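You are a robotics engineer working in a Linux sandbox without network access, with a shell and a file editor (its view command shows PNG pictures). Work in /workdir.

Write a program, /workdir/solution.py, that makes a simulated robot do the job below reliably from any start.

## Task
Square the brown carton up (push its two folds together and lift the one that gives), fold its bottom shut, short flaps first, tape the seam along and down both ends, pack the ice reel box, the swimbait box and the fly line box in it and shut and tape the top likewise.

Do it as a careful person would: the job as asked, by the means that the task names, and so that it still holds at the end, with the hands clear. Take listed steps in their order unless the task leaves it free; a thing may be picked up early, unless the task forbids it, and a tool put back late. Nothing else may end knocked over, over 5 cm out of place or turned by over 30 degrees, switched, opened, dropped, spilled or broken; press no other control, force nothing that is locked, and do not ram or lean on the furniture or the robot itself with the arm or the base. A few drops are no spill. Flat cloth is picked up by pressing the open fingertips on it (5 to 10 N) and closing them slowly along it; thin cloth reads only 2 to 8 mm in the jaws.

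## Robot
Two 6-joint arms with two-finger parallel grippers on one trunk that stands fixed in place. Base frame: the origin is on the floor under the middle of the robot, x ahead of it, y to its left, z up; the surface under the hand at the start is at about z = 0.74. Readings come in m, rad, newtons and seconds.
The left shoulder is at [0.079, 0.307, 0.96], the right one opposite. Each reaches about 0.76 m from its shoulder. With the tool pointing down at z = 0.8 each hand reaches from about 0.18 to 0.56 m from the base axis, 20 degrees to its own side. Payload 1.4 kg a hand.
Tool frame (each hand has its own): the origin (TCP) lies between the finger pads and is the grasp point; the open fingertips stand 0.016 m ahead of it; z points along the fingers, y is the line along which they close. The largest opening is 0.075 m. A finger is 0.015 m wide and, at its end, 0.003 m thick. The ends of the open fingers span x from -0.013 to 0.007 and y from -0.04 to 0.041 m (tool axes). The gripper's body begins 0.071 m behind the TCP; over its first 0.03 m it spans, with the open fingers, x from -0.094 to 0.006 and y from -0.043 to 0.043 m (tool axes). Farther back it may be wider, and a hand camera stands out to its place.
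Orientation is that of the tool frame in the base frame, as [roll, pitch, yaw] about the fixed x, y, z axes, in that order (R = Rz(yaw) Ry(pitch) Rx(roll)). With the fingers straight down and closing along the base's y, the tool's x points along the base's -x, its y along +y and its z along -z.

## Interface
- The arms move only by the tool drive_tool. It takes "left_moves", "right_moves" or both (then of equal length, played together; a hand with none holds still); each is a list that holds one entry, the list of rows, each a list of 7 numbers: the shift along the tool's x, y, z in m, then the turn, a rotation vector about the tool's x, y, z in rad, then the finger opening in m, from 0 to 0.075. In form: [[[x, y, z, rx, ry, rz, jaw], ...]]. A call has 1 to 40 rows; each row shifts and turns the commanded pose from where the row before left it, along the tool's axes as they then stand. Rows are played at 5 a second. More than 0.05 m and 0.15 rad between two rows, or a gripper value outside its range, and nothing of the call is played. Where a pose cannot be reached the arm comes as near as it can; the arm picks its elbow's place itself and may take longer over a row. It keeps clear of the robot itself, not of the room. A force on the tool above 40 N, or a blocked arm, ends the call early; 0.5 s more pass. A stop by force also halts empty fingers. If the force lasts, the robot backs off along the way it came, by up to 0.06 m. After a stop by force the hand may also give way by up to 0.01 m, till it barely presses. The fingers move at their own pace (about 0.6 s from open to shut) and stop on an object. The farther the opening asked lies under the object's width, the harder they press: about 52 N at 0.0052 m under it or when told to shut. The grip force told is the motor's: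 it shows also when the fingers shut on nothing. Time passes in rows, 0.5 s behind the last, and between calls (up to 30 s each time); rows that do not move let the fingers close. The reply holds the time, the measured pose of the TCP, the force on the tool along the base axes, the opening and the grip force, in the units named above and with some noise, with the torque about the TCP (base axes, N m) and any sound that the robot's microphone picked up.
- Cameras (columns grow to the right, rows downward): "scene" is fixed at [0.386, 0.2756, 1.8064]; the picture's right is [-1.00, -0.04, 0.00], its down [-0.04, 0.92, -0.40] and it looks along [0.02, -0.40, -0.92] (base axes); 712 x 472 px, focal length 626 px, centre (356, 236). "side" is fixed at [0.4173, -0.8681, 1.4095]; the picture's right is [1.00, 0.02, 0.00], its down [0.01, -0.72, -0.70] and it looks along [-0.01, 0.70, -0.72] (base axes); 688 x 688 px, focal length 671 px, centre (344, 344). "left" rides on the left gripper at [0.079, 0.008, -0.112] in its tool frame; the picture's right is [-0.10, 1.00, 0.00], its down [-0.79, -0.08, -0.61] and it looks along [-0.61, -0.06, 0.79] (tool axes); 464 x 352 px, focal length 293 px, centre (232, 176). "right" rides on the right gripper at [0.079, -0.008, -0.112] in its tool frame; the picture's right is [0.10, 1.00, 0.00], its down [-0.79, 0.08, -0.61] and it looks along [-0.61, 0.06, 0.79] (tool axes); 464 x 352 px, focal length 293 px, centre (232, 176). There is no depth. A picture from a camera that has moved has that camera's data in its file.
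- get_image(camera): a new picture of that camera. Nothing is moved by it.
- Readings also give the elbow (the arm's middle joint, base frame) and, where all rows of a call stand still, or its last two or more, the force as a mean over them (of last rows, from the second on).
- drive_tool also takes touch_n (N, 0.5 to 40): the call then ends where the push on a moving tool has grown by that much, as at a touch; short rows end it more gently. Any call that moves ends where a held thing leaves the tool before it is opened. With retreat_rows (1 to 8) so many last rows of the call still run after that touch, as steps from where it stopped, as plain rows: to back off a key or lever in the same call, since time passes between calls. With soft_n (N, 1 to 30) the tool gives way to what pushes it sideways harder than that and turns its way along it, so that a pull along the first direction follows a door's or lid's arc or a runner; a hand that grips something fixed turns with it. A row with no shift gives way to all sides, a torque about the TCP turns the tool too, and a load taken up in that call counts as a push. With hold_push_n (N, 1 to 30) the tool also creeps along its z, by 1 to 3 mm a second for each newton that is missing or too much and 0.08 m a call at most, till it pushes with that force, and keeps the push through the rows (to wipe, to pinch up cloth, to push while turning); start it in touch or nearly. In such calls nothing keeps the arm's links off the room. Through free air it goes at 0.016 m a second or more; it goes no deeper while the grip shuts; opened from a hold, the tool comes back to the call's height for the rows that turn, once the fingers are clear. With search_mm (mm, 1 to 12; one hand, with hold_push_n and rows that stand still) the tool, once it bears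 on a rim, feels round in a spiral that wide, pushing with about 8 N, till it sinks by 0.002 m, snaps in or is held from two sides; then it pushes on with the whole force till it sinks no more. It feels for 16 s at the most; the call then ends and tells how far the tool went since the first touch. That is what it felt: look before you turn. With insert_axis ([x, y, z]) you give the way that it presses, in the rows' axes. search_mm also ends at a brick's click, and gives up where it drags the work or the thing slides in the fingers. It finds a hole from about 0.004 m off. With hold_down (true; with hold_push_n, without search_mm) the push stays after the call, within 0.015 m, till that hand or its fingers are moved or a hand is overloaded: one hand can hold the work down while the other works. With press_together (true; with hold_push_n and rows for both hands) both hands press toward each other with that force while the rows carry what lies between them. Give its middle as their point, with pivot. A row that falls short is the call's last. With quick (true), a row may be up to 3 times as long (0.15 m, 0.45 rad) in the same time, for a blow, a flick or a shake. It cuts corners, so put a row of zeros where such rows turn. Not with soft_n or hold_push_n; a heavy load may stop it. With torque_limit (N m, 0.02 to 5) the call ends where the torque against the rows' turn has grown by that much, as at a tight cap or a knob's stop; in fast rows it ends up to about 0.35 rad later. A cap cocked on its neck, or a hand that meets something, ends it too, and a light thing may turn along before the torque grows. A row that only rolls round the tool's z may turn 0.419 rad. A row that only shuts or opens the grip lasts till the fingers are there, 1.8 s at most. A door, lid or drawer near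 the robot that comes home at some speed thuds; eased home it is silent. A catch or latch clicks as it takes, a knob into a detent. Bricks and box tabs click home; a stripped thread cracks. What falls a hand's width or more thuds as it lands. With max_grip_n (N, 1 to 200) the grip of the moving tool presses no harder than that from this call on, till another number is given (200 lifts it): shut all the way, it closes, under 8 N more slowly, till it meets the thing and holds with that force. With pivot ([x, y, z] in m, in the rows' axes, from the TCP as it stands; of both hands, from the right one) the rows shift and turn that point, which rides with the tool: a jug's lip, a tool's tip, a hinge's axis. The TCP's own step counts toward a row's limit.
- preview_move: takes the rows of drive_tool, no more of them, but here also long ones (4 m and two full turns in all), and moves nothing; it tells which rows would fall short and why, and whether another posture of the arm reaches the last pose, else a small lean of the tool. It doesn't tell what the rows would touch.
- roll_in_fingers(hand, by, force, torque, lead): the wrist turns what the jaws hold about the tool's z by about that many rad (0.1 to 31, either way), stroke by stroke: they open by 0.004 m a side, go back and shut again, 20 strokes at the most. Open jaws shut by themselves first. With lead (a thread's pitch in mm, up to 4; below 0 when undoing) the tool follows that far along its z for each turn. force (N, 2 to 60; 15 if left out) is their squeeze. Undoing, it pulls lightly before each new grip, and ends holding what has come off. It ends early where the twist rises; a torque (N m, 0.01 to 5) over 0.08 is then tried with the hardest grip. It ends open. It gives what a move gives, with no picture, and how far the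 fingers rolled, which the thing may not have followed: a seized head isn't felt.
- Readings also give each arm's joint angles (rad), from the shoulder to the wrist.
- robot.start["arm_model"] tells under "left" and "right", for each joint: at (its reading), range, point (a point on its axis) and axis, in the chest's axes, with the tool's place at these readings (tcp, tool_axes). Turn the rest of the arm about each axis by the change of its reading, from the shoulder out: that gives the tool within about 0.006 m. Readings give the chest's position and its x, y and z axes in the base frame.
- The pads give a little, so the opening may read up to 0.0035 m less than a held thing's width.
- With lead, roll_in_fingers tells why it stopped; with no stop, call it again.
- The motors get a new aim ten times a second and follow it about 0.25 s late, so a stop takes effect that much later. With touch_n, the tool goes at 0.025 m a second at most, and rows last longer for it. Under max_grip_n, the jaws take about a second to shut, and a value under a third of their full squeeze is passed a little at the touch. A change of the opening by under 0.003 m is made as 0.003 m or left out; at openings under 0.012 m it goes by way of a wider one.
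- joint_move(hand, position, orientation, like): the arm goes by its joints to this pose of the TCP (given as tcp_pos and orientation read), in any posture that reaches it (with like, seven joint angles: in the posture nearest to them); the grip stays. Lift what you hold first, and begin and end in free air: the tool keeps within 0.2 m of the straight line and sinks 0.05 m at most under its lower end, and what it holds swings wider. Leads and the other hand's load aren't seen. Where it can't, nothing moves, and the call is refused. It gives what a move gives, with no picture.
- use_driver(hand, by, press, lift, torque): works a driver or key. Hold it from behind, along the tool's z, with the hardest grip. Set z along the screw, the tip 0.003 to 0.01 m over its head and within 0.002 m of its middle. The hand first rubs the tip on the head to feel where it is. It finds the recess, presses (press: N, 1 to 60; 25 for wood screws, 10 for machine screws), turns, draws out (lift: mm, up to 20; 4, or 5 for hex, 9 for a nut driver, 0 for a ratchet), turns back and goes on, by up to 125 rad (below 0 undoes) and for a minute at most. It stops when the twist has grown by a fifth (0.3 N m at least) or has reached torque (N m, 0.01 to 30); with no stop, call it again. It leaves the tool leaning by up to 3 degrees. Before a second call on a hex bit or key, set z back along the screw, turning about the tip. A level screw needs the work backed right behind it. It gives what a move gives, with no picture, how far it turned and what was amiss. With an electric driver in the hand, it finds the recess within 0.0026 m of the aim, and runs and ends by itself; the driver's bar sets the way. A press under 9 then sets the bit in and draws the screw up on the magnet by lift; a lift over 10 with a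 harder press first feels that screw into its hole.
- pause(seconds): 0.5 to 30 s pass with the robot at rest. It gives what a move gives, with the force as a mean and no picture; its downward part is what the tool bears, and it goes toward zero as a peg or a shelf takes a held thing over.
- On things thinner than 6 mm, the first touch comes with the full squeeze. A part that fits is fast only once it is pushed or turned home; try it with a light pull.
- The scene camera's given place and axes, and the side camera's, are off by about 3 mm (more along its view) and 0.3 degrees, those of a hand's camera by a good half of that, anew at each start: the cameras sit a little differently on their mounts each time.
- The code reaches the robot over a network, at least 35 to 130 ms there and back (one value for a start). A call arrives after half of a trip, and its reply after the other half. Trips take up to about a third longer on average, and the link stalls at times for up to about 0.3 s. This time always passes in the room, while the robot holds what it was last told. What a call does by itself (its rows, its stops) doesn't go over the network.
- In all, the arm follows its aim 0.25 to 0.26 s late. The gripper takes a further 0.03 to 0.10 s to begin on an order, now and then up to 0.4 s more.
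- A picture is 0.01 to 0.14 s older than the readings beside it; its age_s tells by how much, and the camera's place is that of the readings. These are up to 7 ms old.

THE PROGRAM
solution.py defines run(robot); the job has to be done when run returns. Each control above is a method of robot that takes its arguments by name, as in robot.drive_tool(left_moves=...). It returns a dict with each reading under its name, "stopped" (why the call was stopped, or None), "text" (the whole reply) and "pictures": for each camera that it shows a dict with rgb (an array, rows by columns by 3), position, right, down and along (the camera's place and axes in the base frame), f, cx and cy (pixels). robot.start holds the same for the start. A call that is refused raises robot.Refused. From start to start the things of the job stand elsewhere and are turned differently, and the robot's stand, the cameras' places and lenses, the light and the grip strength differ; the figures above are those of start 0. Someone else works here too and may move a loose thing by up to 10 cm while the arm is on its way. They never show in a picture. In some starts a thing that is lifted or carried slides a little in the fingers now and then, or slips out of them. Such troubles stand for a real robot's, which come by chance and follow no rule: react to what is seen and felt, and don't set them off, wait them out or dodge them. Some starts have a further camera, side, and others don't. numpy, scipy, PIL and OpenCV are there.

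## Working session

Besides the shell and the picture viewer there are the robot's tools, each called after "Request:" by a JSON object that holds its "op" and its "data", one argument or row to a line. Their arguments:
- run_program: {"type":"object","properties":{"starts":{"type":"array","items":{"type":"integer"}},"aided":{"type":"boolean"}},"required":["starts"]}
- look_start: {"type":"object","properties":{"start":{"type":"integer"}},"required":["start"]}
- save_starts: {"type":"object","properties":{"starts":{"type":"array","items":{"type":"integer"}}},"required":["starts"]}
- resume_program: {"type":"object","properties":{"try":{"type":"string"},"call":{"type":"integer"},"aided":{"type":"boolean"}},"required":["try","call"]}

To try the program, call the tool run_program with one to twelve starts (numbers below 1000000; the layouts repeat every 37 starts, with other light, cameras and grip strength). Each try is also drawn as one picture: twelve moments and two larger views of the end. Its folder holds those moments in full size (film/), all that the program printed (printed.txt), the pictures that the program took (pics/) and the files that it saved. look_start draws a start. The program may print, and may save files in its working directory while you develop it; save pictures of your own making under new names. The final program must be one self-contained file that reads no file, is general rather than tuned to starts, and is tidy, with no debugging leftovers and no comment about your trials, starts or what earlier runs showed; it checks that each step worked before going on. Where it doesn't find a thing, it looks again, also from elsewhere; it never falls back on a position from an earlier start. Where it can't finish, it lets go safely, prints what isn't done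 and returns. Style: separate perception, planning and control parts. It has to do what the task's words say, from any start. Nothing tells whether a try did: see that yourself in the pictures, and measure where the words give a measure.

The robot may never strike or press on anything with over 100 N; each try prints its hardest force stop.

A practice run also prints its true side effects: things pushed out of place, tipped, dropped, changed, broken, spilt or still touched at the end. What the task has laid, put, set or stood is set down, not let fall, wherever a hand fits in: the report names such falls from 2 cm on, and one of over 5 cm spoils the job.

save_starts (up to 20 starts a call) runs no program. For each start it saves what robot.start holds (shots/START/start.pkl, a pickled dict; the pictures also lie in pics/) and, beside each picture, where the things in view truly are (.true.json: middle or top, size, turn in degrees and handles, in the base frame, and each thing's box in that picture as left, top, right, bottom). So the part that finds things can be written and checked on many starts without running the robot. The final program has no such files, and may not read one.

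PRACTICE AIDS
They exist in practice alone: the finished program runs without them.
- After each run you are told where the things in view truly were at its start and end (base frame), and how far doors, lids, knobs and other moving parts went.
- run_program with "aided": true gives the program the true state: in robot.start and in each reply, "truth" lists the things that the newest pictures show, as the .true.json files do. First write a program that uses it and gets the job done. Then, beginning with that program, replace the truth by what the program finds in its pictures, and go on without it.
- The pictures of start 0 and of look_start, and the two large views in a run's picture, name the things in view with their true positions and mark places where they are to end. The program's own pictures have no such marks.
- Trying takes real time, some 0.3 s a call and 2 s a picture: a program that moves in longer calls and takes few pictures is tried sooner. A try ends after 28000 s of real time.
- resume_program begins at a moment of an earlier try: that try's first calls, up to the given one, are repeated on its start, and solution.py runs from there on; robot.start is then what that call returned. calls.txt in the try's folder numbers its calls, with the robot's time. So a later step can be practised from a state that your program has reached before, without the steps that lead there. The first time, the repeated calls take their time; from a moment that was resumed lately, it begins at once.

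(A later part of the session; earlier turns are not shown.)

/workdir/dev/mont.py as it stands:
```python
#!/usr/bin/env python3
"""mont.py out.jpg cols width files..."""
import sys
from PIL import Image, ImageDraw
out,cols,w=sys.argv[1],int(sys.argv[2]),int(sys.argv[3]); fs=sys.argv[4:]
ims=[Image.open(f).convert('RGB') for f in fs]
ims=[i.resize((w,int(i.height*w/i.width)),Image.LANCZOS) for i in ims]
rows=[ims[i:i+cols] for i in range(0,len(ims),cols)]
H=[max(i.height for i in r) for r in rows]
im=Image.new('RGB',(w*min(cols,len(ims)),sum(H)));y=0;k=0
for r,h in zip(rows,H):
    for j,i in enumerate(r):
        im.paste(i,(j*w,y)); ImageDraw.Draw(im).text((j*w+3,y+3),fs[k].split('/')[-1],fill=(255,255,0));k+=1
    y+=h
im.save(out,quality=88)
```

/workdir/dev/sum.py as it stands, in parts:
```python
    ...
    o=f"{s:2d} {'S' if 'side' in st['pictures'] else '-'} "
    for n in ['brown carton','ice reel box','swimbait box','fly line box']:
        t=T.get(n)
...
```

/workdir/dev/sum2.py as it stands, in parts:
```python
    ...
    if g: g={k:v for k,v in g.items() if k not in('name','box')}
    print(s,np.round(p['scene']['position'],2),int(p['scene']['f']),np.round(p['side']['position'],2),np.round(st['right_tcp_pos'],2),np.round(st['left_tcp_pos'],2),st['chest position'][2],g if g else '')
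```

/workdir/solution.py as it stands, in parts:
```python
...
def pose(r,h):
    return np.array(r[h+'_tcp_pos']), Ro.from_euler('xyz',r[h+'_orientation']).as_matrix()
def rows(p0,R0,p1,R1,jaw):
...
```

View /workdir/v/a.jpg

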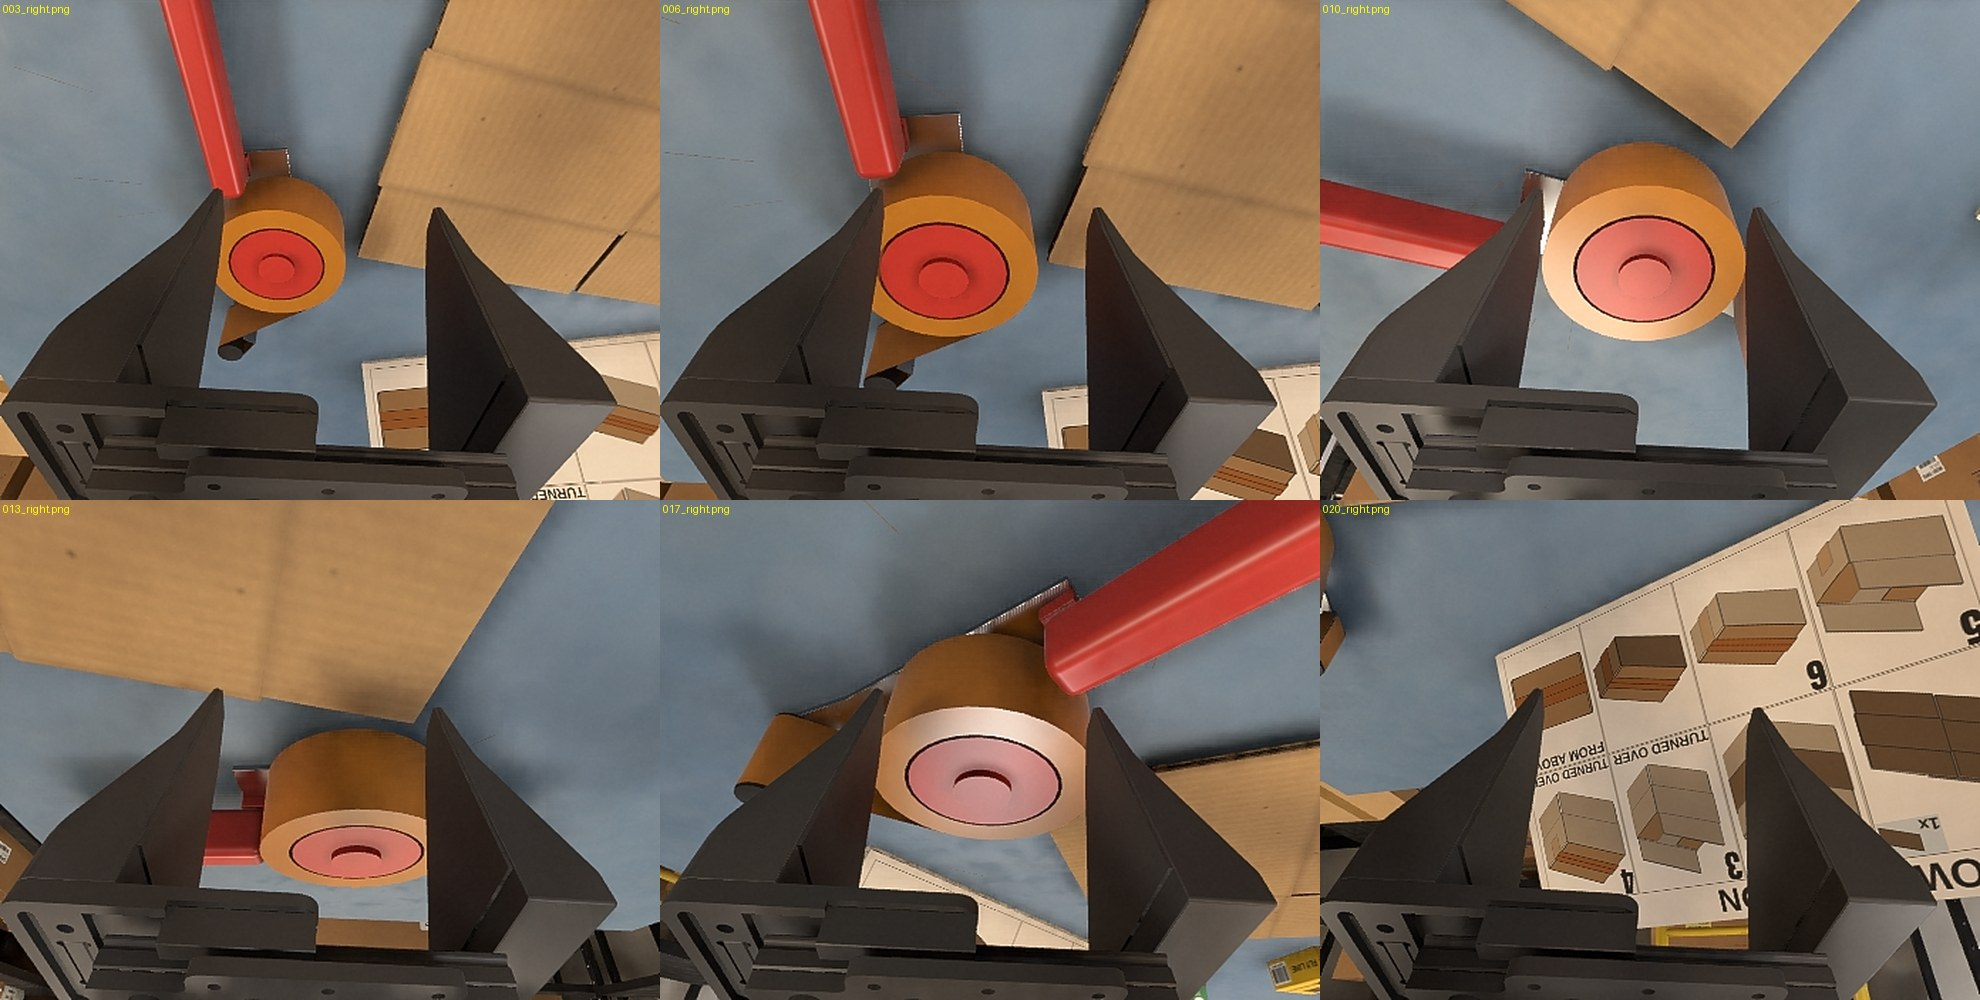

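```bash
cd /workdir; cat > dev/nose.py <<'E'
import pickle,numpy as np,cv2
from PIL import Image
def proj(c,P):
    d=np.atleast_2d(P)-c['position'];z=d@c['along']
    return np.c_[c['cx']+c['f']*(d@c['right'])/z,c['cy']+c['f']*(d@c['down'])/z],z
def back(c,u,v,z):
    d=c['along']+c['right']*(u-c['cx'])/c['f']+c['down']*(v-c['cy'])/c['f']
    return c['position']+d*(z-c['position'][2])/d[2]
out=[]
for s in range(37):
    st=pickle.load(open(f'shots/{s}/start.pkl','rb'))
    best=None
    for gx in np.arange(0.264,0.7,0.05):
        for gy in np.arange(-0.746,-0.2,0.05):
            sc=0
            for n in('scene','side'):
                c=st['pictures'][n]
                P=np.array([[gx-0.089+d*0.98,gy-0.033+d*0.17,0.78] for d in np.linspace(-.05,.05,7)]+[[gx+0.02+0.025*np.cos(a),gy+0.012+0.025*np.sin(a),0.797] for a in range(6)])
                uv,z=proj(c,P)
                for u,v in uv.astype(int):
                    if 0<=u<c['rgb'].shape[1] and 0<=v<c['rgb'].shape[0]:
                        r,g,b=c['rgb'][v,u].astype(int); sc+= r>1.7*g and r>80 and b>0.6*g
            if best is None or sc>best[0]:best=(sc,gx,gy)
    print(s,np.round(best,3),end='; ')
    for n in('scene','side'):
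        c=st['pictures'][n];uv,z=proj(c,[best[1]+0.11,best[2]-0.01,0.77]);u,v=uv[0];h=int(0.075*c['f']/z[0])
        if h*.6<u<c['rgb'].shape[1]-h*.6 and h*.6<v<c['rgb'].shape[0]-h*.6: out.append((h,s,n,Image.fromarray(c['rgb']).crop((u-h,v-h,u+h,v+h)).resize((400,400),Image.BICUBIC),c['position']))
out.sort(key=lambda o:-o[0])
sel=out[:7]+[o for o in out if o[4][1]>-0.3][:8]
im=Image.new('RGB',(2000,1200))
for i,o in enumerate(sel): im.paste(o[3],(400*(i%5),400*(i//5)));print(o[:3])
im.save('v/a.jpg',quality=90)
E
python3 dev/nose.py
```

```text
0 [20.     0.464 -0.596]; 1 [18.     0.464 -0.546]; 2 [16.     0.364 -0.546]; 3 [24.     0.514 -0.396]; 4 [16.     0.414 -0.596]; 5 [18.     0.414 -0.396]; 6 [13.     0.514 -0.496]; 7 [16.     0.364 -0.596]; 8 [17.     0.514 -0.546]; 9 [ 6.     0.464 -0.496]; 10 [24.     0.464 -0.546]; 11 [13.     0.414 -0.446]; 12 [22.     0.514 -0.596]; 13 [14.     0.364 -0.546]; 14 [15.     0.464 -0.496]; 15 [19.     0.414 -0.446]; 16 [23.     0.564 -0.546]; 17 [13.     0.364 -0.496]; 18 [10.     0.464 -0.396]; 19 [ 9.     0.514 -0.446]; 20 [ 5.     0.414 -0.396]; 21 [22.     0.464 -0.546]; 22 [15.     0.414 -0.446]; 23 [13.     0.464 -0.496]; 24 [25.     0.464 -0.446]; 25 [ 9.     0.464 -0.496]; 26 [ 9.     0.364 -0.596]; 27 [13.     0.414 -0.546]; 28 [12.     0.414 -0.396]; 29 [16.     0.514 -0.596]; 30 [24.     0.414 -0.546]; 31 [16.     0.364 -0.596]; 32 [ 9.     0.414 -0.596]; 33 [ 6.     0.464 -0.496]; 34 [14.     0.514 -0.546]; 35 [22.     0.464 -0.596]; 36 [23.     0.514 -0.446]; (85, 11, 'side')
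(84, 5, 'scene')
(78, 0, 'side')
(76, 27, 'scene')
(74, 1, 'scene')
(74, 15, 'side')
(72, 6, 'scene')
(54, 1, 'side')
(53, 2, 'side')
(51, 28, 'side')
(50, 17, 'side')
(49, 22, 'side')
(48, 6, 'side')
(47, 3, 'scene')
(47, 25, 'side')
```

View /workdir/v/a.jpg

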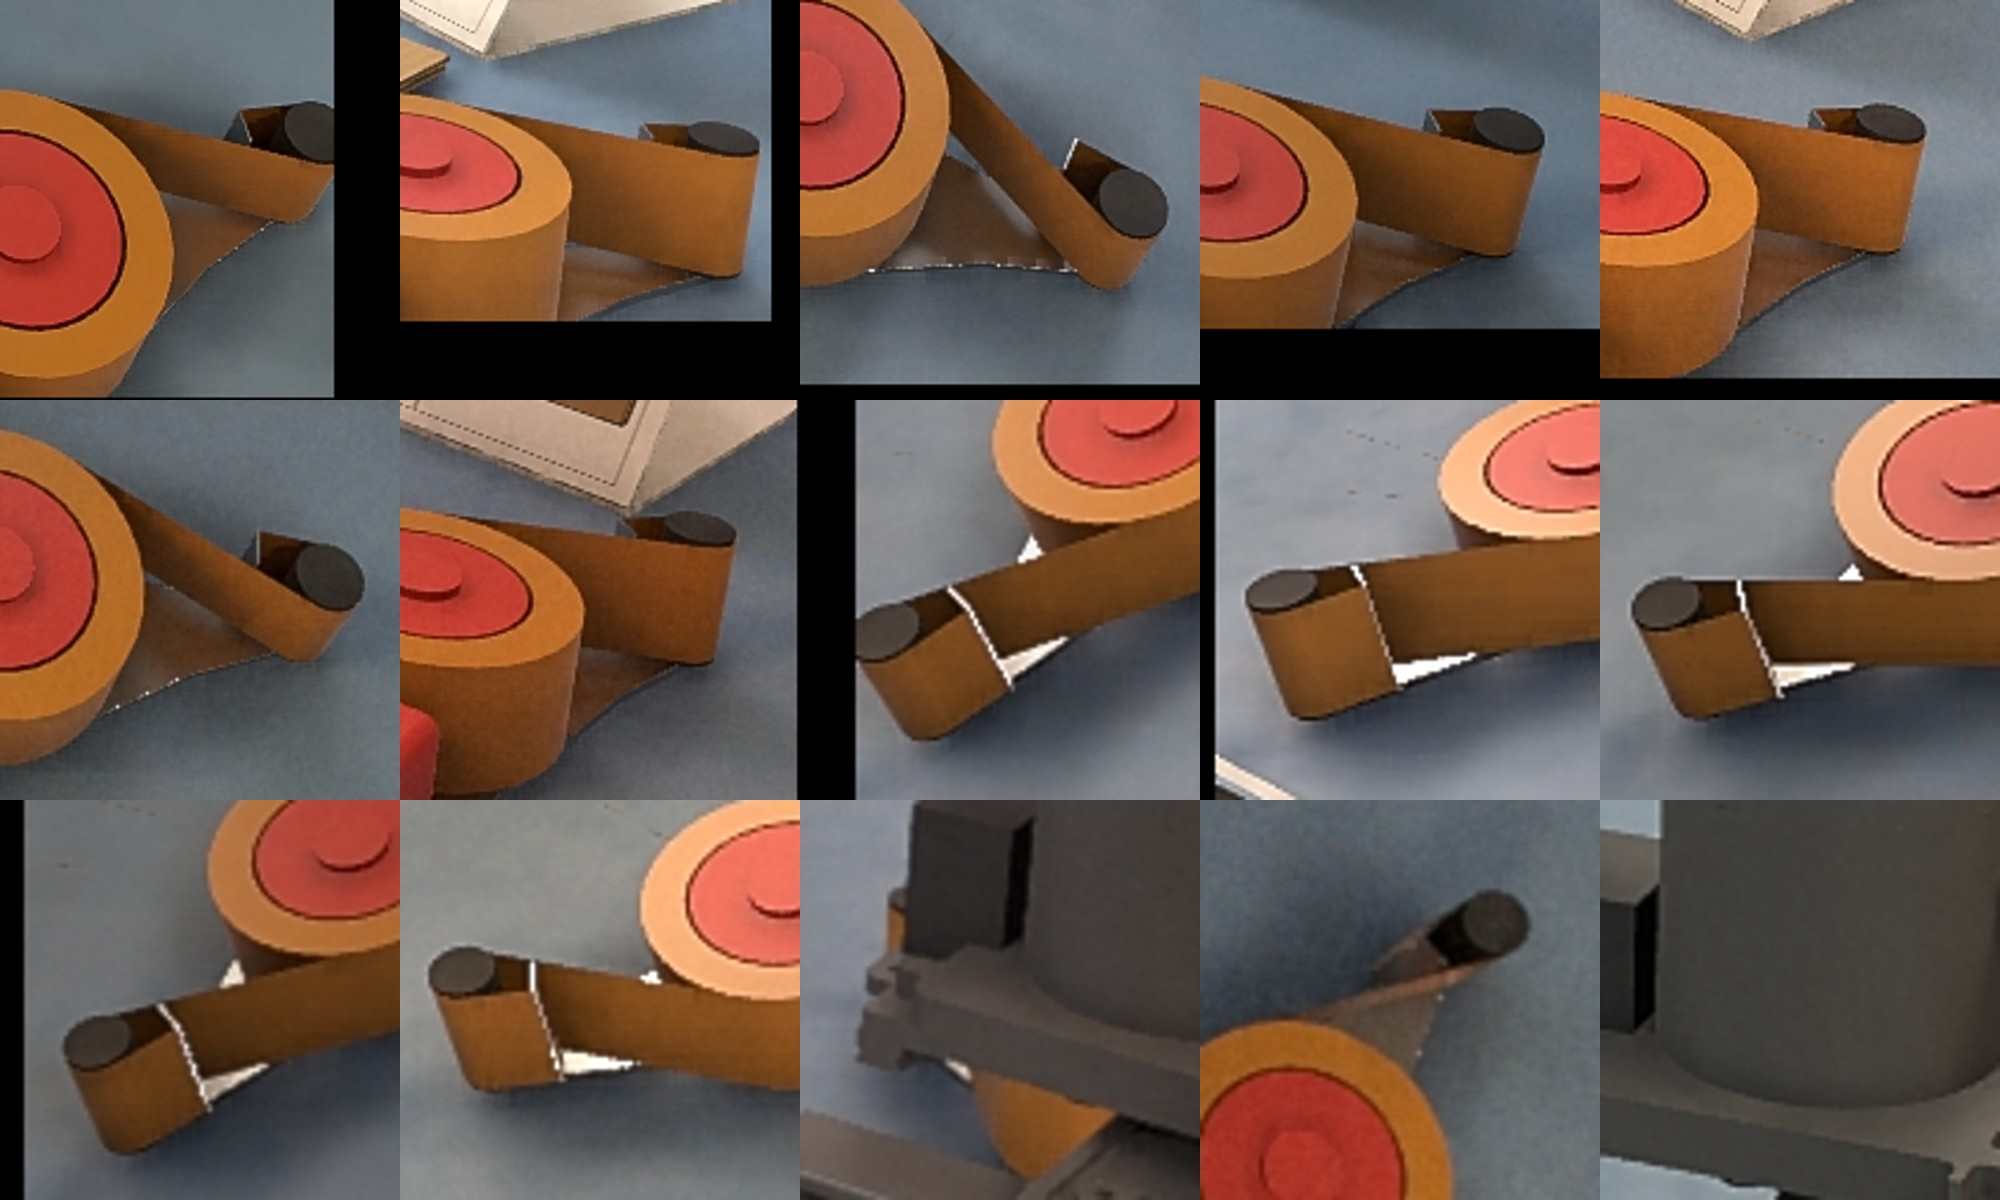

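```bash
cd /workdir; cat > dev/rect.py <<'E'
import pickle,numpy as np,cv2
from PIL import Image
def proj(c,P):
    d=P-c['position'];z=d@c['along']
    return c['cx']+c['f']*(d@c['right'])/z,c['cy']+c['f']*(d@c['down'])/z
def rect(c,o,yaw,z,xr,yr,s):
    X,Y=np.meshgrid(np.arange(xr[0],xr[1],1/s),np.arange(yr[1],yr[0],-1/s));a=np.radians(yaw)
    P=np.dstack([o[0]+X*np.cos(a)-Y*np.sin(a),o[1]+X*np.sin(a)+Y*np.cos(a),X*0+z])
    u,v=proj(c,P);im=cv2.remap(c['rgb'],(u-.5).astype('f4'),(v-.5).astype('f4'),cv2.INTER_CUBIC)
    ov=im.copy()
    for x in np.arange(round(xr[0],2),xr[1],0.01):
        k=int(round((x-xr[0])*s));cv2.line(ov,(k,0),(k,9999),(255,255,255),1)
        if round(x*100)%2==0: cv2.putText(im,str(round(x*1000)),(k,12),0,.4,(255,255,0));cv2.putText(ov,str(round(x*1000)),(k,12),0,.4,(255,255,0))
    for y in np.arange(round(yr[0],2),yr[1],0.01):
        k=int(round((yr[1]-y)*s));cv2.line(ov,(0,k),(9999,k),(255,255,255),1)
        if round(y*100)%2==0: cv2.putText(im,str(round(y*1000)),(0,k),0,.4,(255,255,0));cv2.putText(ov,str(round(y*1000)),(0,k),0,.4,(255,255,0))
    return cv2.addWeighted(im,.75,ov,.25,0)
if __name__=='__main__':
    L=lambda s,n:pickle.load(open(f'shots/{s}/start.pkl','rb'))['pictures'][n]
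    a=rect(L(0,'side'),(0.464,-0.596),10,0.794,(-.17,.18),(-.08,.08),4500)
    b=rect(L(3,'scene'),(0.514,-0.396),10,0.783,(-.17,.18),(-.08,.08),4500)
    Image.fromarray(np.vstack([a,b])).save('v/a.jpg',quality=90)
E
python3 dev/rect.py
```

```text
(no output)
```

View /workdir/v/a.jpg

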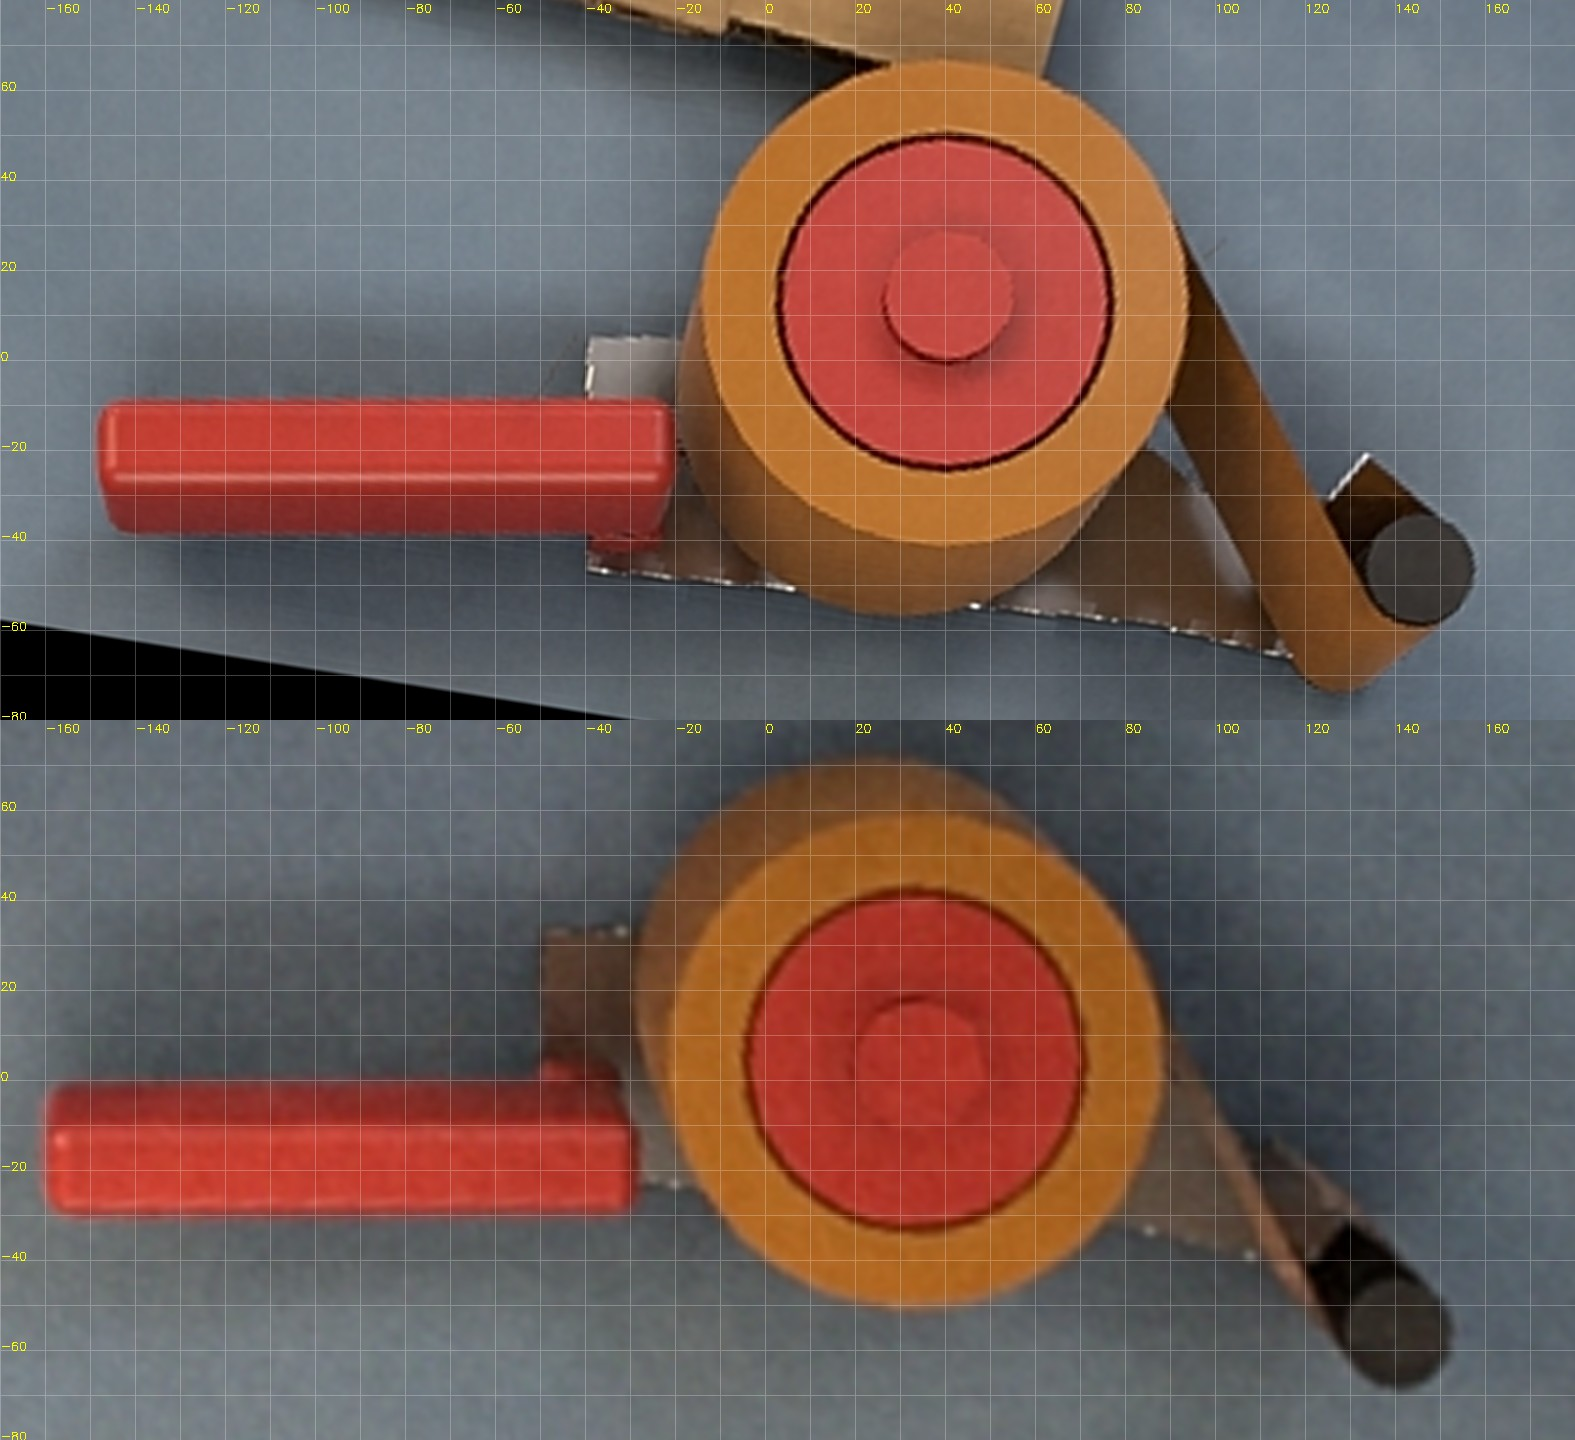

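```bash
cd /workdir; pip list 2>/dev/null | head -30
cat > dev/fitarm.py <<'E'
import pickle,numpy as np
for s in (0,3,8):
  st=pickle.load(open(f'shots/{s}/start.pkl','rb'))
  for h in('left','right'):
    m=st['arm_model'][h];P=np.array(m['point']);A=np.array(m['axis']);q=m['at'];R=np.array(m['tool_axes']).T;t=np.array(m['tcp'])
    a=q[0]*A[0][2];e=np.array([np.cos(a),np.sin(a),0])
    pl=lambda v:(round(np.hypot(v@e,v[2]),4),round(np.arctan2(v@e,v[2]),4))
    k=np.linalg.lstsq(np.c_[A[5],-A[6]],P[6]-P[5],rcond=None)[0];W=P[5]+k[0]*A[5]
    print(h,P[0],pl(P[1]-P[0]*[1,1,0]),pl(P[3]-P[1]),q[1],'fore',pl(P[4]-P[3]),round(pl(P[4]-P[3])[1]-q[1]-q[3],4),'w',pl(W-P[4]),round(q[1]+q[3]+q[4],4),np.round(R.T@(t-W),4),np.round(R@(t-W),4),np.round(R.T@A[6],4))
E
python3 dev/fitarm.py
```

```text
left [ 0.06    0.3    -0.0409] (np.float64(0.02), np.float64(1.5708)) (np.float64(0.264), np.float64(0.1089)) 0.10908 fore (np.float64(0.2523), np.float64(1.698)) -0.2402 w (np.float64(0.0739), np.float64(-3.1394)) 3.1432 [0.044  0.     0.1663] [0.0452 0.     0.166 ] [-1.e-04 -0.e+00 -1.e+00]
right [ 0.06   -0.3    -0.0409] (np.float64(0.02), np.float64(1.5708)) (np.float64(0.264), np.float64(0.0371)) 0.03683 fore (np.float64(0.2522), np.float64(1.6956)) -0.2403 w (np.float64(0.074), np.float64(3.1396)) 3.1395 [0.044  0.     0.1664] [0.0435 0.     0.1665] [-0. -0.  1.]
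left [ 0.06    0.3    -0.0409] (np.float64(0.02), np.float64(1.5708)) (np.float64(0.264), np.float64(0.2436)) 0.24347 fore (np.float64(0.2522), np.float64(1.6613)) -0.2402 w (np.float64(0.074), np.float64(3.14)) 3.1395 [ 4.400e-02 -1.000e-04  1.663e-01] [ 0.0432 -0.      0.1665] [-0.e+00  1.e-04 -1.e+00]
right [ 0.06   -0.3    -0.0409] (np.float64(0.0199), np.float64(1.5708)) (np.float64(0.264), np.float64(0.2716)) 0.2714 fore (np.float64(0.2523), np.float64(1.5585)) -0.2404 w (np.float64(0.074), np.float64(3.1367)) 3.136 [0.044  0.     0.1663] [0.0438 0.     0.1663] [-0.     -0.      1.0001]
left [ 0.06    0.3    -0.0409] (np.float64(0.0199), np.float64(1.5708)) (np.float64(0.264), np.float64(0.4426)) 0.44227 fore (np.float64(0.2522), np.float64(1.5954)) -0.2403 w (np.float64(0.074), np.float64(3.1336)) 3.1344 [ 0.0441 -0.      0.1663] [ 0.0432 -0.      0.1665] [-0.      0.     -0.9999]
right [ 0.06   -0.3    -0.0409] (np.float64(0.02), np.float64(1.5708)) (np.float64(0.264), np.float64(0.2813)) 0.281 fore (np.float64(0.2522), np.float64(1.5478)) -0.2403 w (np.float64(0.0739), np.float64(-3.1371)) 3.146 [0.044  0.     0.1664] [0.0456 0.     0.166 ] [1.e-04 0.e+00 1.e+00]
```

```bash
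cd /workdir; python3 -c "
import importlib
for m in ['mujoco','matplotlib','numba','sklearn','torch','skimage','trimesh','cv2','scipy','numpy']:
    try: print(m,importlib.import_module(m).__version__)
    except Exception as e: print(m,'no')
"; mkdir -p src exp; cat > src/10_geometry.py <<'E'
import cv2
import numpy as np
from scipy import ndimage, optimize
from scipy.spatial.transform import Rotation

# ----------------------------------------------------------------------------------------------
# Geometry: poses are 4 x 4 matrices in the base frame, lengths in m, angles in rad
# ----------------------------------------------------------------------------------------------

X, Y, Z = np.eye(3)
DEG = np.pi / 180
HANDS = ("left", "right")
SIDE = {"left": 1.0, "right": -1.0}


def vec(*values):
    return np.array(values, float)


def unit(v):
    return v / np.linalg.norm(v)


def wrap(angle, period=2 * np.pi):
    return (angle + period / 2) % period - period / 2


def cross(a, b):
    return vec(a[1] * b[2] - a[2] * b[1], a[2] * b[0] - a[0] * b[2], a[0] * b[1] - a[1] * b[0])


def rot(rotvec):
    return cv2.Rodrigues(np.asarray(rotvec, float))[0]


def rotvec_of(matrix):
    return Rotation.from_matrix(matrix[:3, :3]).as_rotvec()


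def pose(position=(0, 0, 0), axes=None):
    result = np.eye(4)
    result[:3, 3] = position
    if axes is not None:
        result[:3, :3] = axes
    return result


def inverse(frame):
    return pose(-frame[:3, :3].T @ frame[:3, 3], frame[:3, :3].T)


def apply(frame, points):
    return np.asarray(points, float) @ frame[:3, :3].T + frame[:3, 3]


def shifted(frame, by):
    return pose(frame[:3, 3] + by, frame[:3, :3])


def turned(frame, rotvec, about):
    turn = rot(rotvec)
    return pose(about + turn @ (frame[:3, 3] - about), turn @ frame[:3, :3])


def between(first, second, share):
    turn = rotvec_of(first[:3, :3].T @ second[:3, :3])
    return pose(first[:3, 3] + share * (second[:3, 3] - first[:3, 3]), first[:3, :3] @ rot(share * turn))


def gap(first, second):
    """Distance and angle between two poses."""
    cosine = (np.sum(first[:3, :3] * second[:3, :3]) - 1) / 2
    return np.linalg.norm(second[:3, 3] - first[:3, 3]), np.arccos(np.clip(cosine, -1, 1))


def tool_axes(along, toward_camera):
    """Tool orientation with the fingers along one direction and the tool's x nearest to another."""
    z = unit(np.asarray(along, float))
    y = unit(cross(z, toward_camera))
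    return np.column_stack([cross(y, z), y, z])


E
cat > src/20_arm.py <<'E'
# ----------------------------------------------------------------------------------------------
# The arm's kinematics
# ----------------------------------------------------------------------------------------------

ARM_BASE = {"left": vec(0.06, 0.3, 0.96), "right": vec(0.06, -0.3, 0.96)}
SHOULDER_OFFSET, UPPER_ARM, FOREARM, FOREARM_BEND, WRIST_LINK = 0.02, 0.264, 0.2522, 0.2403, 0.074
WRIST_IN_TOOL = vec(-0.044, 0, -0.1663)
TIP = vec(-0.003, 0, 0.016)
JOINT_LOW = vec(-2.58, -1.535, 0.30, -1.535, -1.535, -2.059)
JOINT_HIGH = vec(2.58, 2.059, 3.054, 1.535, 1.535, 2.059)


def arm_posture(hand, tool):
    """Joint angles (yaw, shoulder, elbow, wrist pitch, wrist yaw, roll) and the arm's corner points."""
    centre = apply(tool, WRIST_IN_TOOL)
    offset = centre - ARM_BASE[hand]
    yaw = np.arctan2(offset[1], offset[0])
    out = vec(np.cos(yaw), np.sin(yaw), 0)
    along = tool[:3, 2]
    pitch = np.arctan2(along @ out, along[2]) % (2 * np.pi)
    link = np.sin(pitch) * out + np.cos(pitch) * Z
    axis = np.sin(pitch) * Z - np.cos(pitch) * out
    wrist_yaw = np.arctan2(cross(link, along) @ axis, link @ along)
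    roll = np.arctan2(tool[:3, 1] @ axis, -tool[:3, 0] @ axis)
    shoulder = ARM_BASE[hand] + SHOULDER_OFFSET * out
    wrist = centre - WRIST_LINK * link
    span = wrist - shoulder
    cosine = (span @ span - UPPER_ARM ** 2 - FOREARM ** 2) / (2 * UPPER_ARM * FOREARM)
    bend = np.arccos(np.clip(cosine, -1, 1))
    lift = np.arctan2(span @ out, span[2]) - np.arctan2(FOREARM * np.sin(bend), UPPER_ARM + FOREARM * np.cos(bend))
    elbow = shoulder + UPPER_ARM * (np.sin(lift) * out + np.cos(lift) * Z)
    bend += FOREARM_BEND
    joints = vec(yaw, lift, bend - 2 * max(cosine - 1, 0), pitch - lift - bend, wrist_yaw, roll)
    return joints, np.array([shoulder, elbow, wrist, centre])


def reach_margin(hand, tool):
    """How far the nearest joint is from its end; below zero where the pose is out of reach."""
    joints = arm_posture(hand, tool)[0]
    return min((joints - JOINT_LOW).min(), (JOINT_HIGH - joints).min())


E
cat > dev/lab.py <<'E'
# development helpers (appended after src for experiments)
import pickle
np.set_printoptions(precision=3,suppress=True,linewidth=200)
class Lab:
    def __init__(s,robot):
        s.robot=robot;s.r=robot.start;s.T={};s.take(s.r)
        s.cmd={h:s.at(h) for h in HANDS};s.jaw={h:(0.0 if s.r[h+'_gripper_force']>3 or s.r[h+'_finger_gap']<0.002 else min(.075,s.r[h+'_finger_gap'])) for h in HANDS}
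    def take(s,r):
        if 'left_tcp_pos' in r: s.r=r
        for t in r.get('truth',[]): s.T[t['name'].replace('brown carton ','')]=t
        s.fresh=[t['name'].replace('brown carton ','') for t in r.get('truth',[])]
    def at(s,h): return pose(s.r[h+'_tcp_pos'],Rotation.from_euler('xyz',s.r[h+'_orientation']).as_matrix())
    def img(s,*cams):
        for c in cams:
            r=s.robot.get_image(camera=c);s.take(r)
        return r['pictures'][c]
    def go(s,left=None,right=None,v=0.15,w=0.6,lj=None,rj=None,tag=None,still=0,**kw):
        paths={h:(p if isinstance(p,list) else [p]) for h,p in(('left',left),('right',right)) if p is not None}
        for h,j in(('left',lj),('right',rj)):
            if j is not None:
                s.jaw[h]=j;paths.setdefault(h,[s.cmd[h]])
        n=max(len(p) for p in paths.values())
        for h in paths: paths[h]=[s.cmd[h]]+paths[h]+[paths[h][-1]]*(n-len(paths[h]))
        cost=np.cumsum([0]+[max(max(gap(p[i],p[i+1])[0]/(v*.2),gap(p[i],p[i+1])[1]/(w*.2),1e-6) for p in paths.values()) for i in range(n)])
        N=int(np.ceil(cost[-1]));ts=np.interp(np.linspace(0,cost[-1],N+1),cost,np.arange(n+1))
        P={h:[between(p[min(int(t),n-1)],p[min(int(t),n-1)+1],t-min(int(t),n-1)) for t in ts]+[p[-1]]*still for h,p in paths.items()}
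        N+=still
        for a in range(0,N,40):
            b=min(N,a+40);args={}
            for h,p in P.items():
                rows=[]
                for i in range(a,b):
                    d=inverse(p[i])@p[i+1];rows.append([float(x) for x in(*d[:3,3],*rotvec_of(d),s.jaw[h])])
                args[h+'_moves']=[rows]
            r=s.robot.drive_tool(**args,**kw);s.take(r)
            for h in P: s.cmd[h]=P[h][b]
            ex=s.extra()
            if ex: print('   !',ex)
            if r['stopped'] or 'out of reach' in r['text']:
                print('   stopped',r['stopped'])
                for h in P: s.cmd[h]=s.at(h)
                break
        if tag: s.show(tag,list(P))
        return r
    def extra(s):
        return [l for l in s.r['text'].split('\n') if not l.startswith(('left_','right_','clock','chest','left joints','right joints'))]
    def show(s,tag,hs=HANDS):
        o=f"{tag} t={s.r['clock']}"
        for h in hs:
            o+=f" | {h[0]} p{s.at(h)[:3,3]} e{np.round(1000*(s.at(h)[:3,3]-s.cmd[h][:3,3]),1)} {gap(s.at(h),s.cmd[h])[1]/DEG:.1f}d F{s.r[h+'_contact_force']} g{s.r[h+'_finger_gap']}"
        print(o);s.state()
    def state(s):
        T=s.T
        if 'brown carton' not in T: return
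        g=lambda n:(f"{T[n]['now']:.0f}"+('' if n in s.fresh else '?')) if n in T else '-'
        c=T['brown carton']
        print('      carton',c['centre'],c['yaw'],c['tilt'],'' if 'brown carton' in s.fresh else '?','walls',g('left wall'),g('right wall'),g('back wall'),'bot LRFB',*[g(n+' bottom flap') for n in('left','right','front','back')],'top',*[g(n+' top flap') for n in('left','right','front','back')])
def tip_pose(p,axes): return pose(np.asarray(p)-axes@TIP,axes)
E
cat > dev/mk.sh <<'E'
#!/bin/bash
# mk.sh exp/file.py : experiment build
cd /workdir; cat src/10_geometry.py src/20_arm.py dev/lab.py "$@" > solution.py; python3 -c "import ast;ast.parse(open('solution.py').read())"
E
chmod +x dev/mk.sh
cat > exp/sq1.py <<'E'
def run(robot):
    L=Lab(robot);L.state()
    c=L.T['brown carton'];a=c['yaw']*DEG;u=vec(np.cos(a),np.sin(a),0);n=cross(Z,u)
    o=vec(*c['centre'][:2],0.74)
    lf=o-0.11*u;hinge=o+0.11*u;rf=o+0.26*u
    Rl=tool_axes(-Z*np.cos(50*DEG)+u*np.sin(50*DEG),-n);Rr=tool_axes(-Z*np.cos(30*DEG)-u*np.sin(30*DEG),-n)
    pl=tip_pose(lf-0.025*u+0.05*Z,Rl);pr=tip_pose(rf+0.025*u+0.05*Z,Rr)
    print(arm_posture('left',pl)[0],arm_posture('right',pr)[0])
    L.go(left=[shifted(pl,.08*Z),pl],right=[shifted(pr,.08*Z),pr],lj=0,rj=0,tag='above')
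    print(L.r['left_joint angles'],L.r['right_joint angles'])
    for z in (0.02,0.01,0.005,0,-0.005,-0.01,-0.01,-0.01,0.02,0.0):
        L.go(left=shifted(pl,(z-.05)*Z),right=shifted(pr,(z-.05)*Z),v=0.05,tag=f'z{z}')
    L.img('side','left','right')
    for d in (0.01,0.003,0,-0.003):
        L.go(left=tip_pose(lf-d*u,Rl),right=tip_pose(rf+d*u,Rr),v=0.03,tag=f'd{d}')
    for ang in (5,10,20,30,45,60,75,90):
        L.go(right=tip_pose(hinge+0.142*(np.cos(ang*DEG)*u+np.sin(ang*DEG)*Z),Rr),v=0.05,tag=f'a{ang}')
        if ang in(10,45,90):L.img('side')
    L.go(right=shifted(L.cmd['right'],0.05*u),v=0.05,tag='rel')
    L.go(right=shifted(L.cmd['right'],0.08*u),v=0.05,tag='rel')
    L.take(robot.pause(seconds=5));L.state();L.img('side')
E
dev/mk.sh exp/sq1.py
```

```text
mujoco 3.10.0
matplotlib no
numba no
sklearn no
torch no
skimage no
trimesh no
cv2 4.12.0
scipy 1.16.1
numpy 2.3.5
```

Request:
{"op": "run_program", "data": {
  "starts": [11],
  "aided": true
}}

```text
start 11: the program ran to its end; ended at 37 s after 33 calls; force stops 0; side effects: order carton is still touched; picture: runs/004_start11/film.png
truly, at the start (base frame, m): brown carton middle [0.394, -0.026, 0.742], turned -102.0 degrees; ice reel box middle [0.506, 0.219, 0.76], turned -69.0 degrees; brown carton inside top [0.35, -0.017, 0.818], turned -102.0 degrees; swimbait box middle [0.316, 0.266, 0.755], turned -179.0 degrees; fly line box middle [0.603, 0.153, 0.757], turned 104.0 degrees; brown carton back bottom flap middle [0.276, -0.154, 0.751], turned to 0.0 degrees (shut 90.0, open 0.0); brown carton back wall middle [0.363, -0.173, 0.751], turned to 178.0 degrees (shut 90.0, open 0.0); brown carton front bottom flap middle [0.307, -0.008, 0.742], turned to 0.0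 degrees (shut 90.0, open 0.0); brown carton right bottom flap middle [0.273, -0.19, 0.744], turned to -0.0 degrees (shut 90.0, open 0.0); brown carton left bottom flap middle [0.318, 0.026, 0.748], turned to 0.0 degrees (shut 90.0, open 0.0); brown carton right wall middle [0.356, -0.207, 0.744], turned to 2.0 degrees (shut 90.0, open 0.0); brown carton left wall middle [0.401, 0.008, 0.748], turned to 2.0 degrees (shut 90.0, open 0.0); brown carton back top flap middle [0.45, -0.191, 0.751], turned to 0.0 degrees (shut 90.0, open 0.0); brown carton front top flap middle [0.481, -0.044, 0.742], turned to 0.0 degrees (shut 90.0, open 0.0); brown carton right top flap middle [0.439, -0.224, 0.744], turned to -0.0 degrees (shut 90.0, open 0.0); brown carton left top flap middle [0.484, -0.009, 0.748], turned to 0.0 degrees (shut 90.0, open 0.0)
truly, at the end (base frame, m): brown carton middle [0.386, -0.014, 0.742], turned -107.0 degrees; ice reel box middle [0.507, 0.22, 0.76], turned -65.0 degrees; brown carton inside top [0.344, -0.001, 0.818], turned -107.0 degrees; swimbait box middle [0.316, 0.266, 0.755], turned -179.0 degrees; fly line box middle [0.603, 0.153, 0.757], turned 104.0 degrees; brown carton left wall middle [0.396, 0.019, 0.748], turned to 2.0 degrees (shut 90.0, open 0.0); brown carton left top flap middle [0.478, -0.005, 0.748], turned to 0.1 degrees (shut 90.0, open 0.0); brown carton left bottom flap middle [0.315, 0.044, 0.748], turned to 0.1 degrees (shut 90.0, open 0.0); brown carton front bottom flap middle [0.301, 0.011, 0.742], turned to 0.0 degrees (shut 90.0, open 0.0); red tape gun middle [0.414, -0.446, 0.769], turned 10.0 degrees; brown carton right wall middle [0.333, -0.192, 0.744], turned to 2.0 degrees (shut 90.0, open 0.0); brown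 carton right top flap middle [0.414, -0.216, 0.744], turned to -0.1 degrees (shut 90.0, open 0.0); brown carton right bottom flap middle [0.252, -0.167, 0.744], turned to -0.1 degrees (shut 90.0, open 0.0); brown carton back wall middle [0.343, -0.158, 0.751], turned to 178.0 degrees (shut 90.0, open 0.0); brown carton back top flap middle [0.428, -0.183, 0.751], turned to -0.0 degrees (shut 90.0, open 0.0); brown carton back bottom flap middle [0.258, -0.132, 0.751], turned to -0.0 degrees (shut 90.0, open 0.0)
truly, parts that move: brown carton back bottom flap turns from 90 (shut) to 0 (open) degrees: 0 at the start, 0 to 0 on the way, -0 at the end; brown carton back wall turns from 90 (shut) to 0 (open) degrees: 178 at the start, 177.9 to 178 on the way, 178 at the end; brown carton front bottom flap turns from 90 (shut) to 0 (open) degrees: 0 at the start, 0 to 0 on the way, 0 at the end; brown carton right bottom flap turns from 90 (shut) to 0 (open) degrees: -0 at the start, -0.1 to -0 on the way, -0.1 at the end; brown carton left bottom flap turns from 90 (shut) to 0 (open) degrees: 0 at the start, 0 to 0.1 on the way, 0.1 at the end; brown carton right wall turns from 90 (shut) to 0 (open) degrees: 2 at the start, 2 to 2.1 on the way, 2 at the end; brown carton left wall turns from 90 (shut) to 0 (open) degrees: 2 at the start, 2 to 2.1 on the way, 2 at the end; brown carton back top flap turns from 90 (shut) to 0 (open) degrees: 0 at the start, 0 to 0 on the way, -0 at the end
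-0 0 0 top 0 -0? 0 0
d-0.003 t=16.7 | l p[0.421 0.088 0.757] e[ 5.6 -3.4  6.4] 2.6d F[2.4, 0.4, 6.4] g0.0 | r p[ 0.327 -0.305  0.754] e[ -8.6 -20.1   0.6] 5.9d F[-4.8, -20.8, 31.1] g0.0
      carton [0.393, -0.03, 0.742] -102.0 0  walls 2 2 178 bot LRFB 0 -0 0 0 top 0 -0? 0 0
a5 t=17.7 | r p[ 0.332 -0.289  0.76 ] e[-4.7 -9.4 -5.8] 3.2d F[0.1, -3.9, -0.5] g0.0
      carton [0.394, -0.03, 0.742] -102.0 0  walls 2 2 178 bot LRFB 0 -0 0 0 top 0 -0? 0 0
a10 t=18.7 | r p[ 0.335 -0.287  0.772] e[-2.7 -9.2 -6.5] 3.2d F[0.0, -3.1, -2.2] g0.0
      carton [0.397, -0.028, 0.745] -102.0 2  walls 2 2 178 bot LRFB 0 -0 0 0 top 0 -0? 0 0
a20 t=20.0 | r p[ 0.335 -0.284  0.795] e[ -3.9 -12.4  -7. ] 3.9d F[-1.5, -6.9, -0.4] g0.0
      carton [0.397, -0.027, 0.752] -102.0 5  walls 2 2 178 bot LRFB 0 -0 0 0 top 0 -0? 0 0
a30 t=21.2 | r p[ 0.336 -0.279  0.816] e[ -5.5 -17.5  -8.8] 5.7d F[-1.6, -9.0, 1.2] g0.0
      carton [0.397, -0.026, 0.758] -102.0 9  walls 2 2 178 bot LRFB 0 -0 0 0 top 0 -0? 0 0
a45 t=22.6 | r p[ 0.334 -0.267  0.841] e[-11.3 -28.4 -13.8] 9.4d F[-4.4, -13.6, 2.0] g0.0
      carton [0.395, -0.02, 0.765] -102.0 12  walls 2 2 178 bot LRFB 0 -0 0 0 top 0 -0? 0 0
a60 t=24.1 | r p[ 0.334 -0.256  0.858] e[-17.5 -46.2 -18.8] 15.0d F[-5.1, -21.8, 5.1] g0.0
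      carton [0.395, -0.015, 0.771] -103.0 15  walls 2 2 178 bot LRFB 0 -0 0 0 top 0 -0? 0 0
a75 t=25.5 | r p[ 0.326 -0.244  0.869] e[-33.2 -67.5 -21.7] 21.8d F[-5.3, -27.1, 7.8] g0.0
      carton [0.392, -0.011, 0.774] -104.0 17  walls 2 2 178 bot LRFB 0 -0 0 0 top 0 -0? 0 0
   ! ['stops so far: 1', 'stopped in row 4 (right hand): the arm was blocked (hand on something outside); the commanded pose is now the measured one']
   stopped stopped in row 4 (right hand): the arm was blocked (hand on something outside); the commanded pose is now the measured one
a90 t=27.0 | r p[ 0.311 -0.246  0.873] e[0. 0. 0.] 0.0d F[0.3, 0.0, 0.1] g0.0
      carton [0.386, -0.014, 0.742] -107.0 0  walls 2 2 178 bot LRFB 0 -0 0 -0 top 0 -0? 0 -0
   ! ['stops so far: 1']
rel t=28.7 | r p[ 0.306 -0.285  0.868] e[ 5.5 10.  -4.7] 3.5d F[0.9, 0.6, 0.2] g0.0
      carton [0.386, -0.014, 0.742] -107.0 0  walls 2 2 178 bot LRFB 0 -0 0 -0 top 0 -0 0 -0
   ! ['stops so far: 1']
rel t=30.9 | r p[ 0.285 -0.361  0.864] e[ 1.8 12.5 -9. ] 4.1d F[0.2, 0.4, 0.1] g0.0
      carton [0.386, -0.014, 0.742] -107.0 0  walls 2 2 178 bot LRFB 0 -0 0 -0? top 0 -0 0 -0
      carton [0.386, -0.014, 0.742] -107.0 0  walls 2 2 178 bot LRFB 0 -0 0 -0? top 0 -0 0 -0
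```

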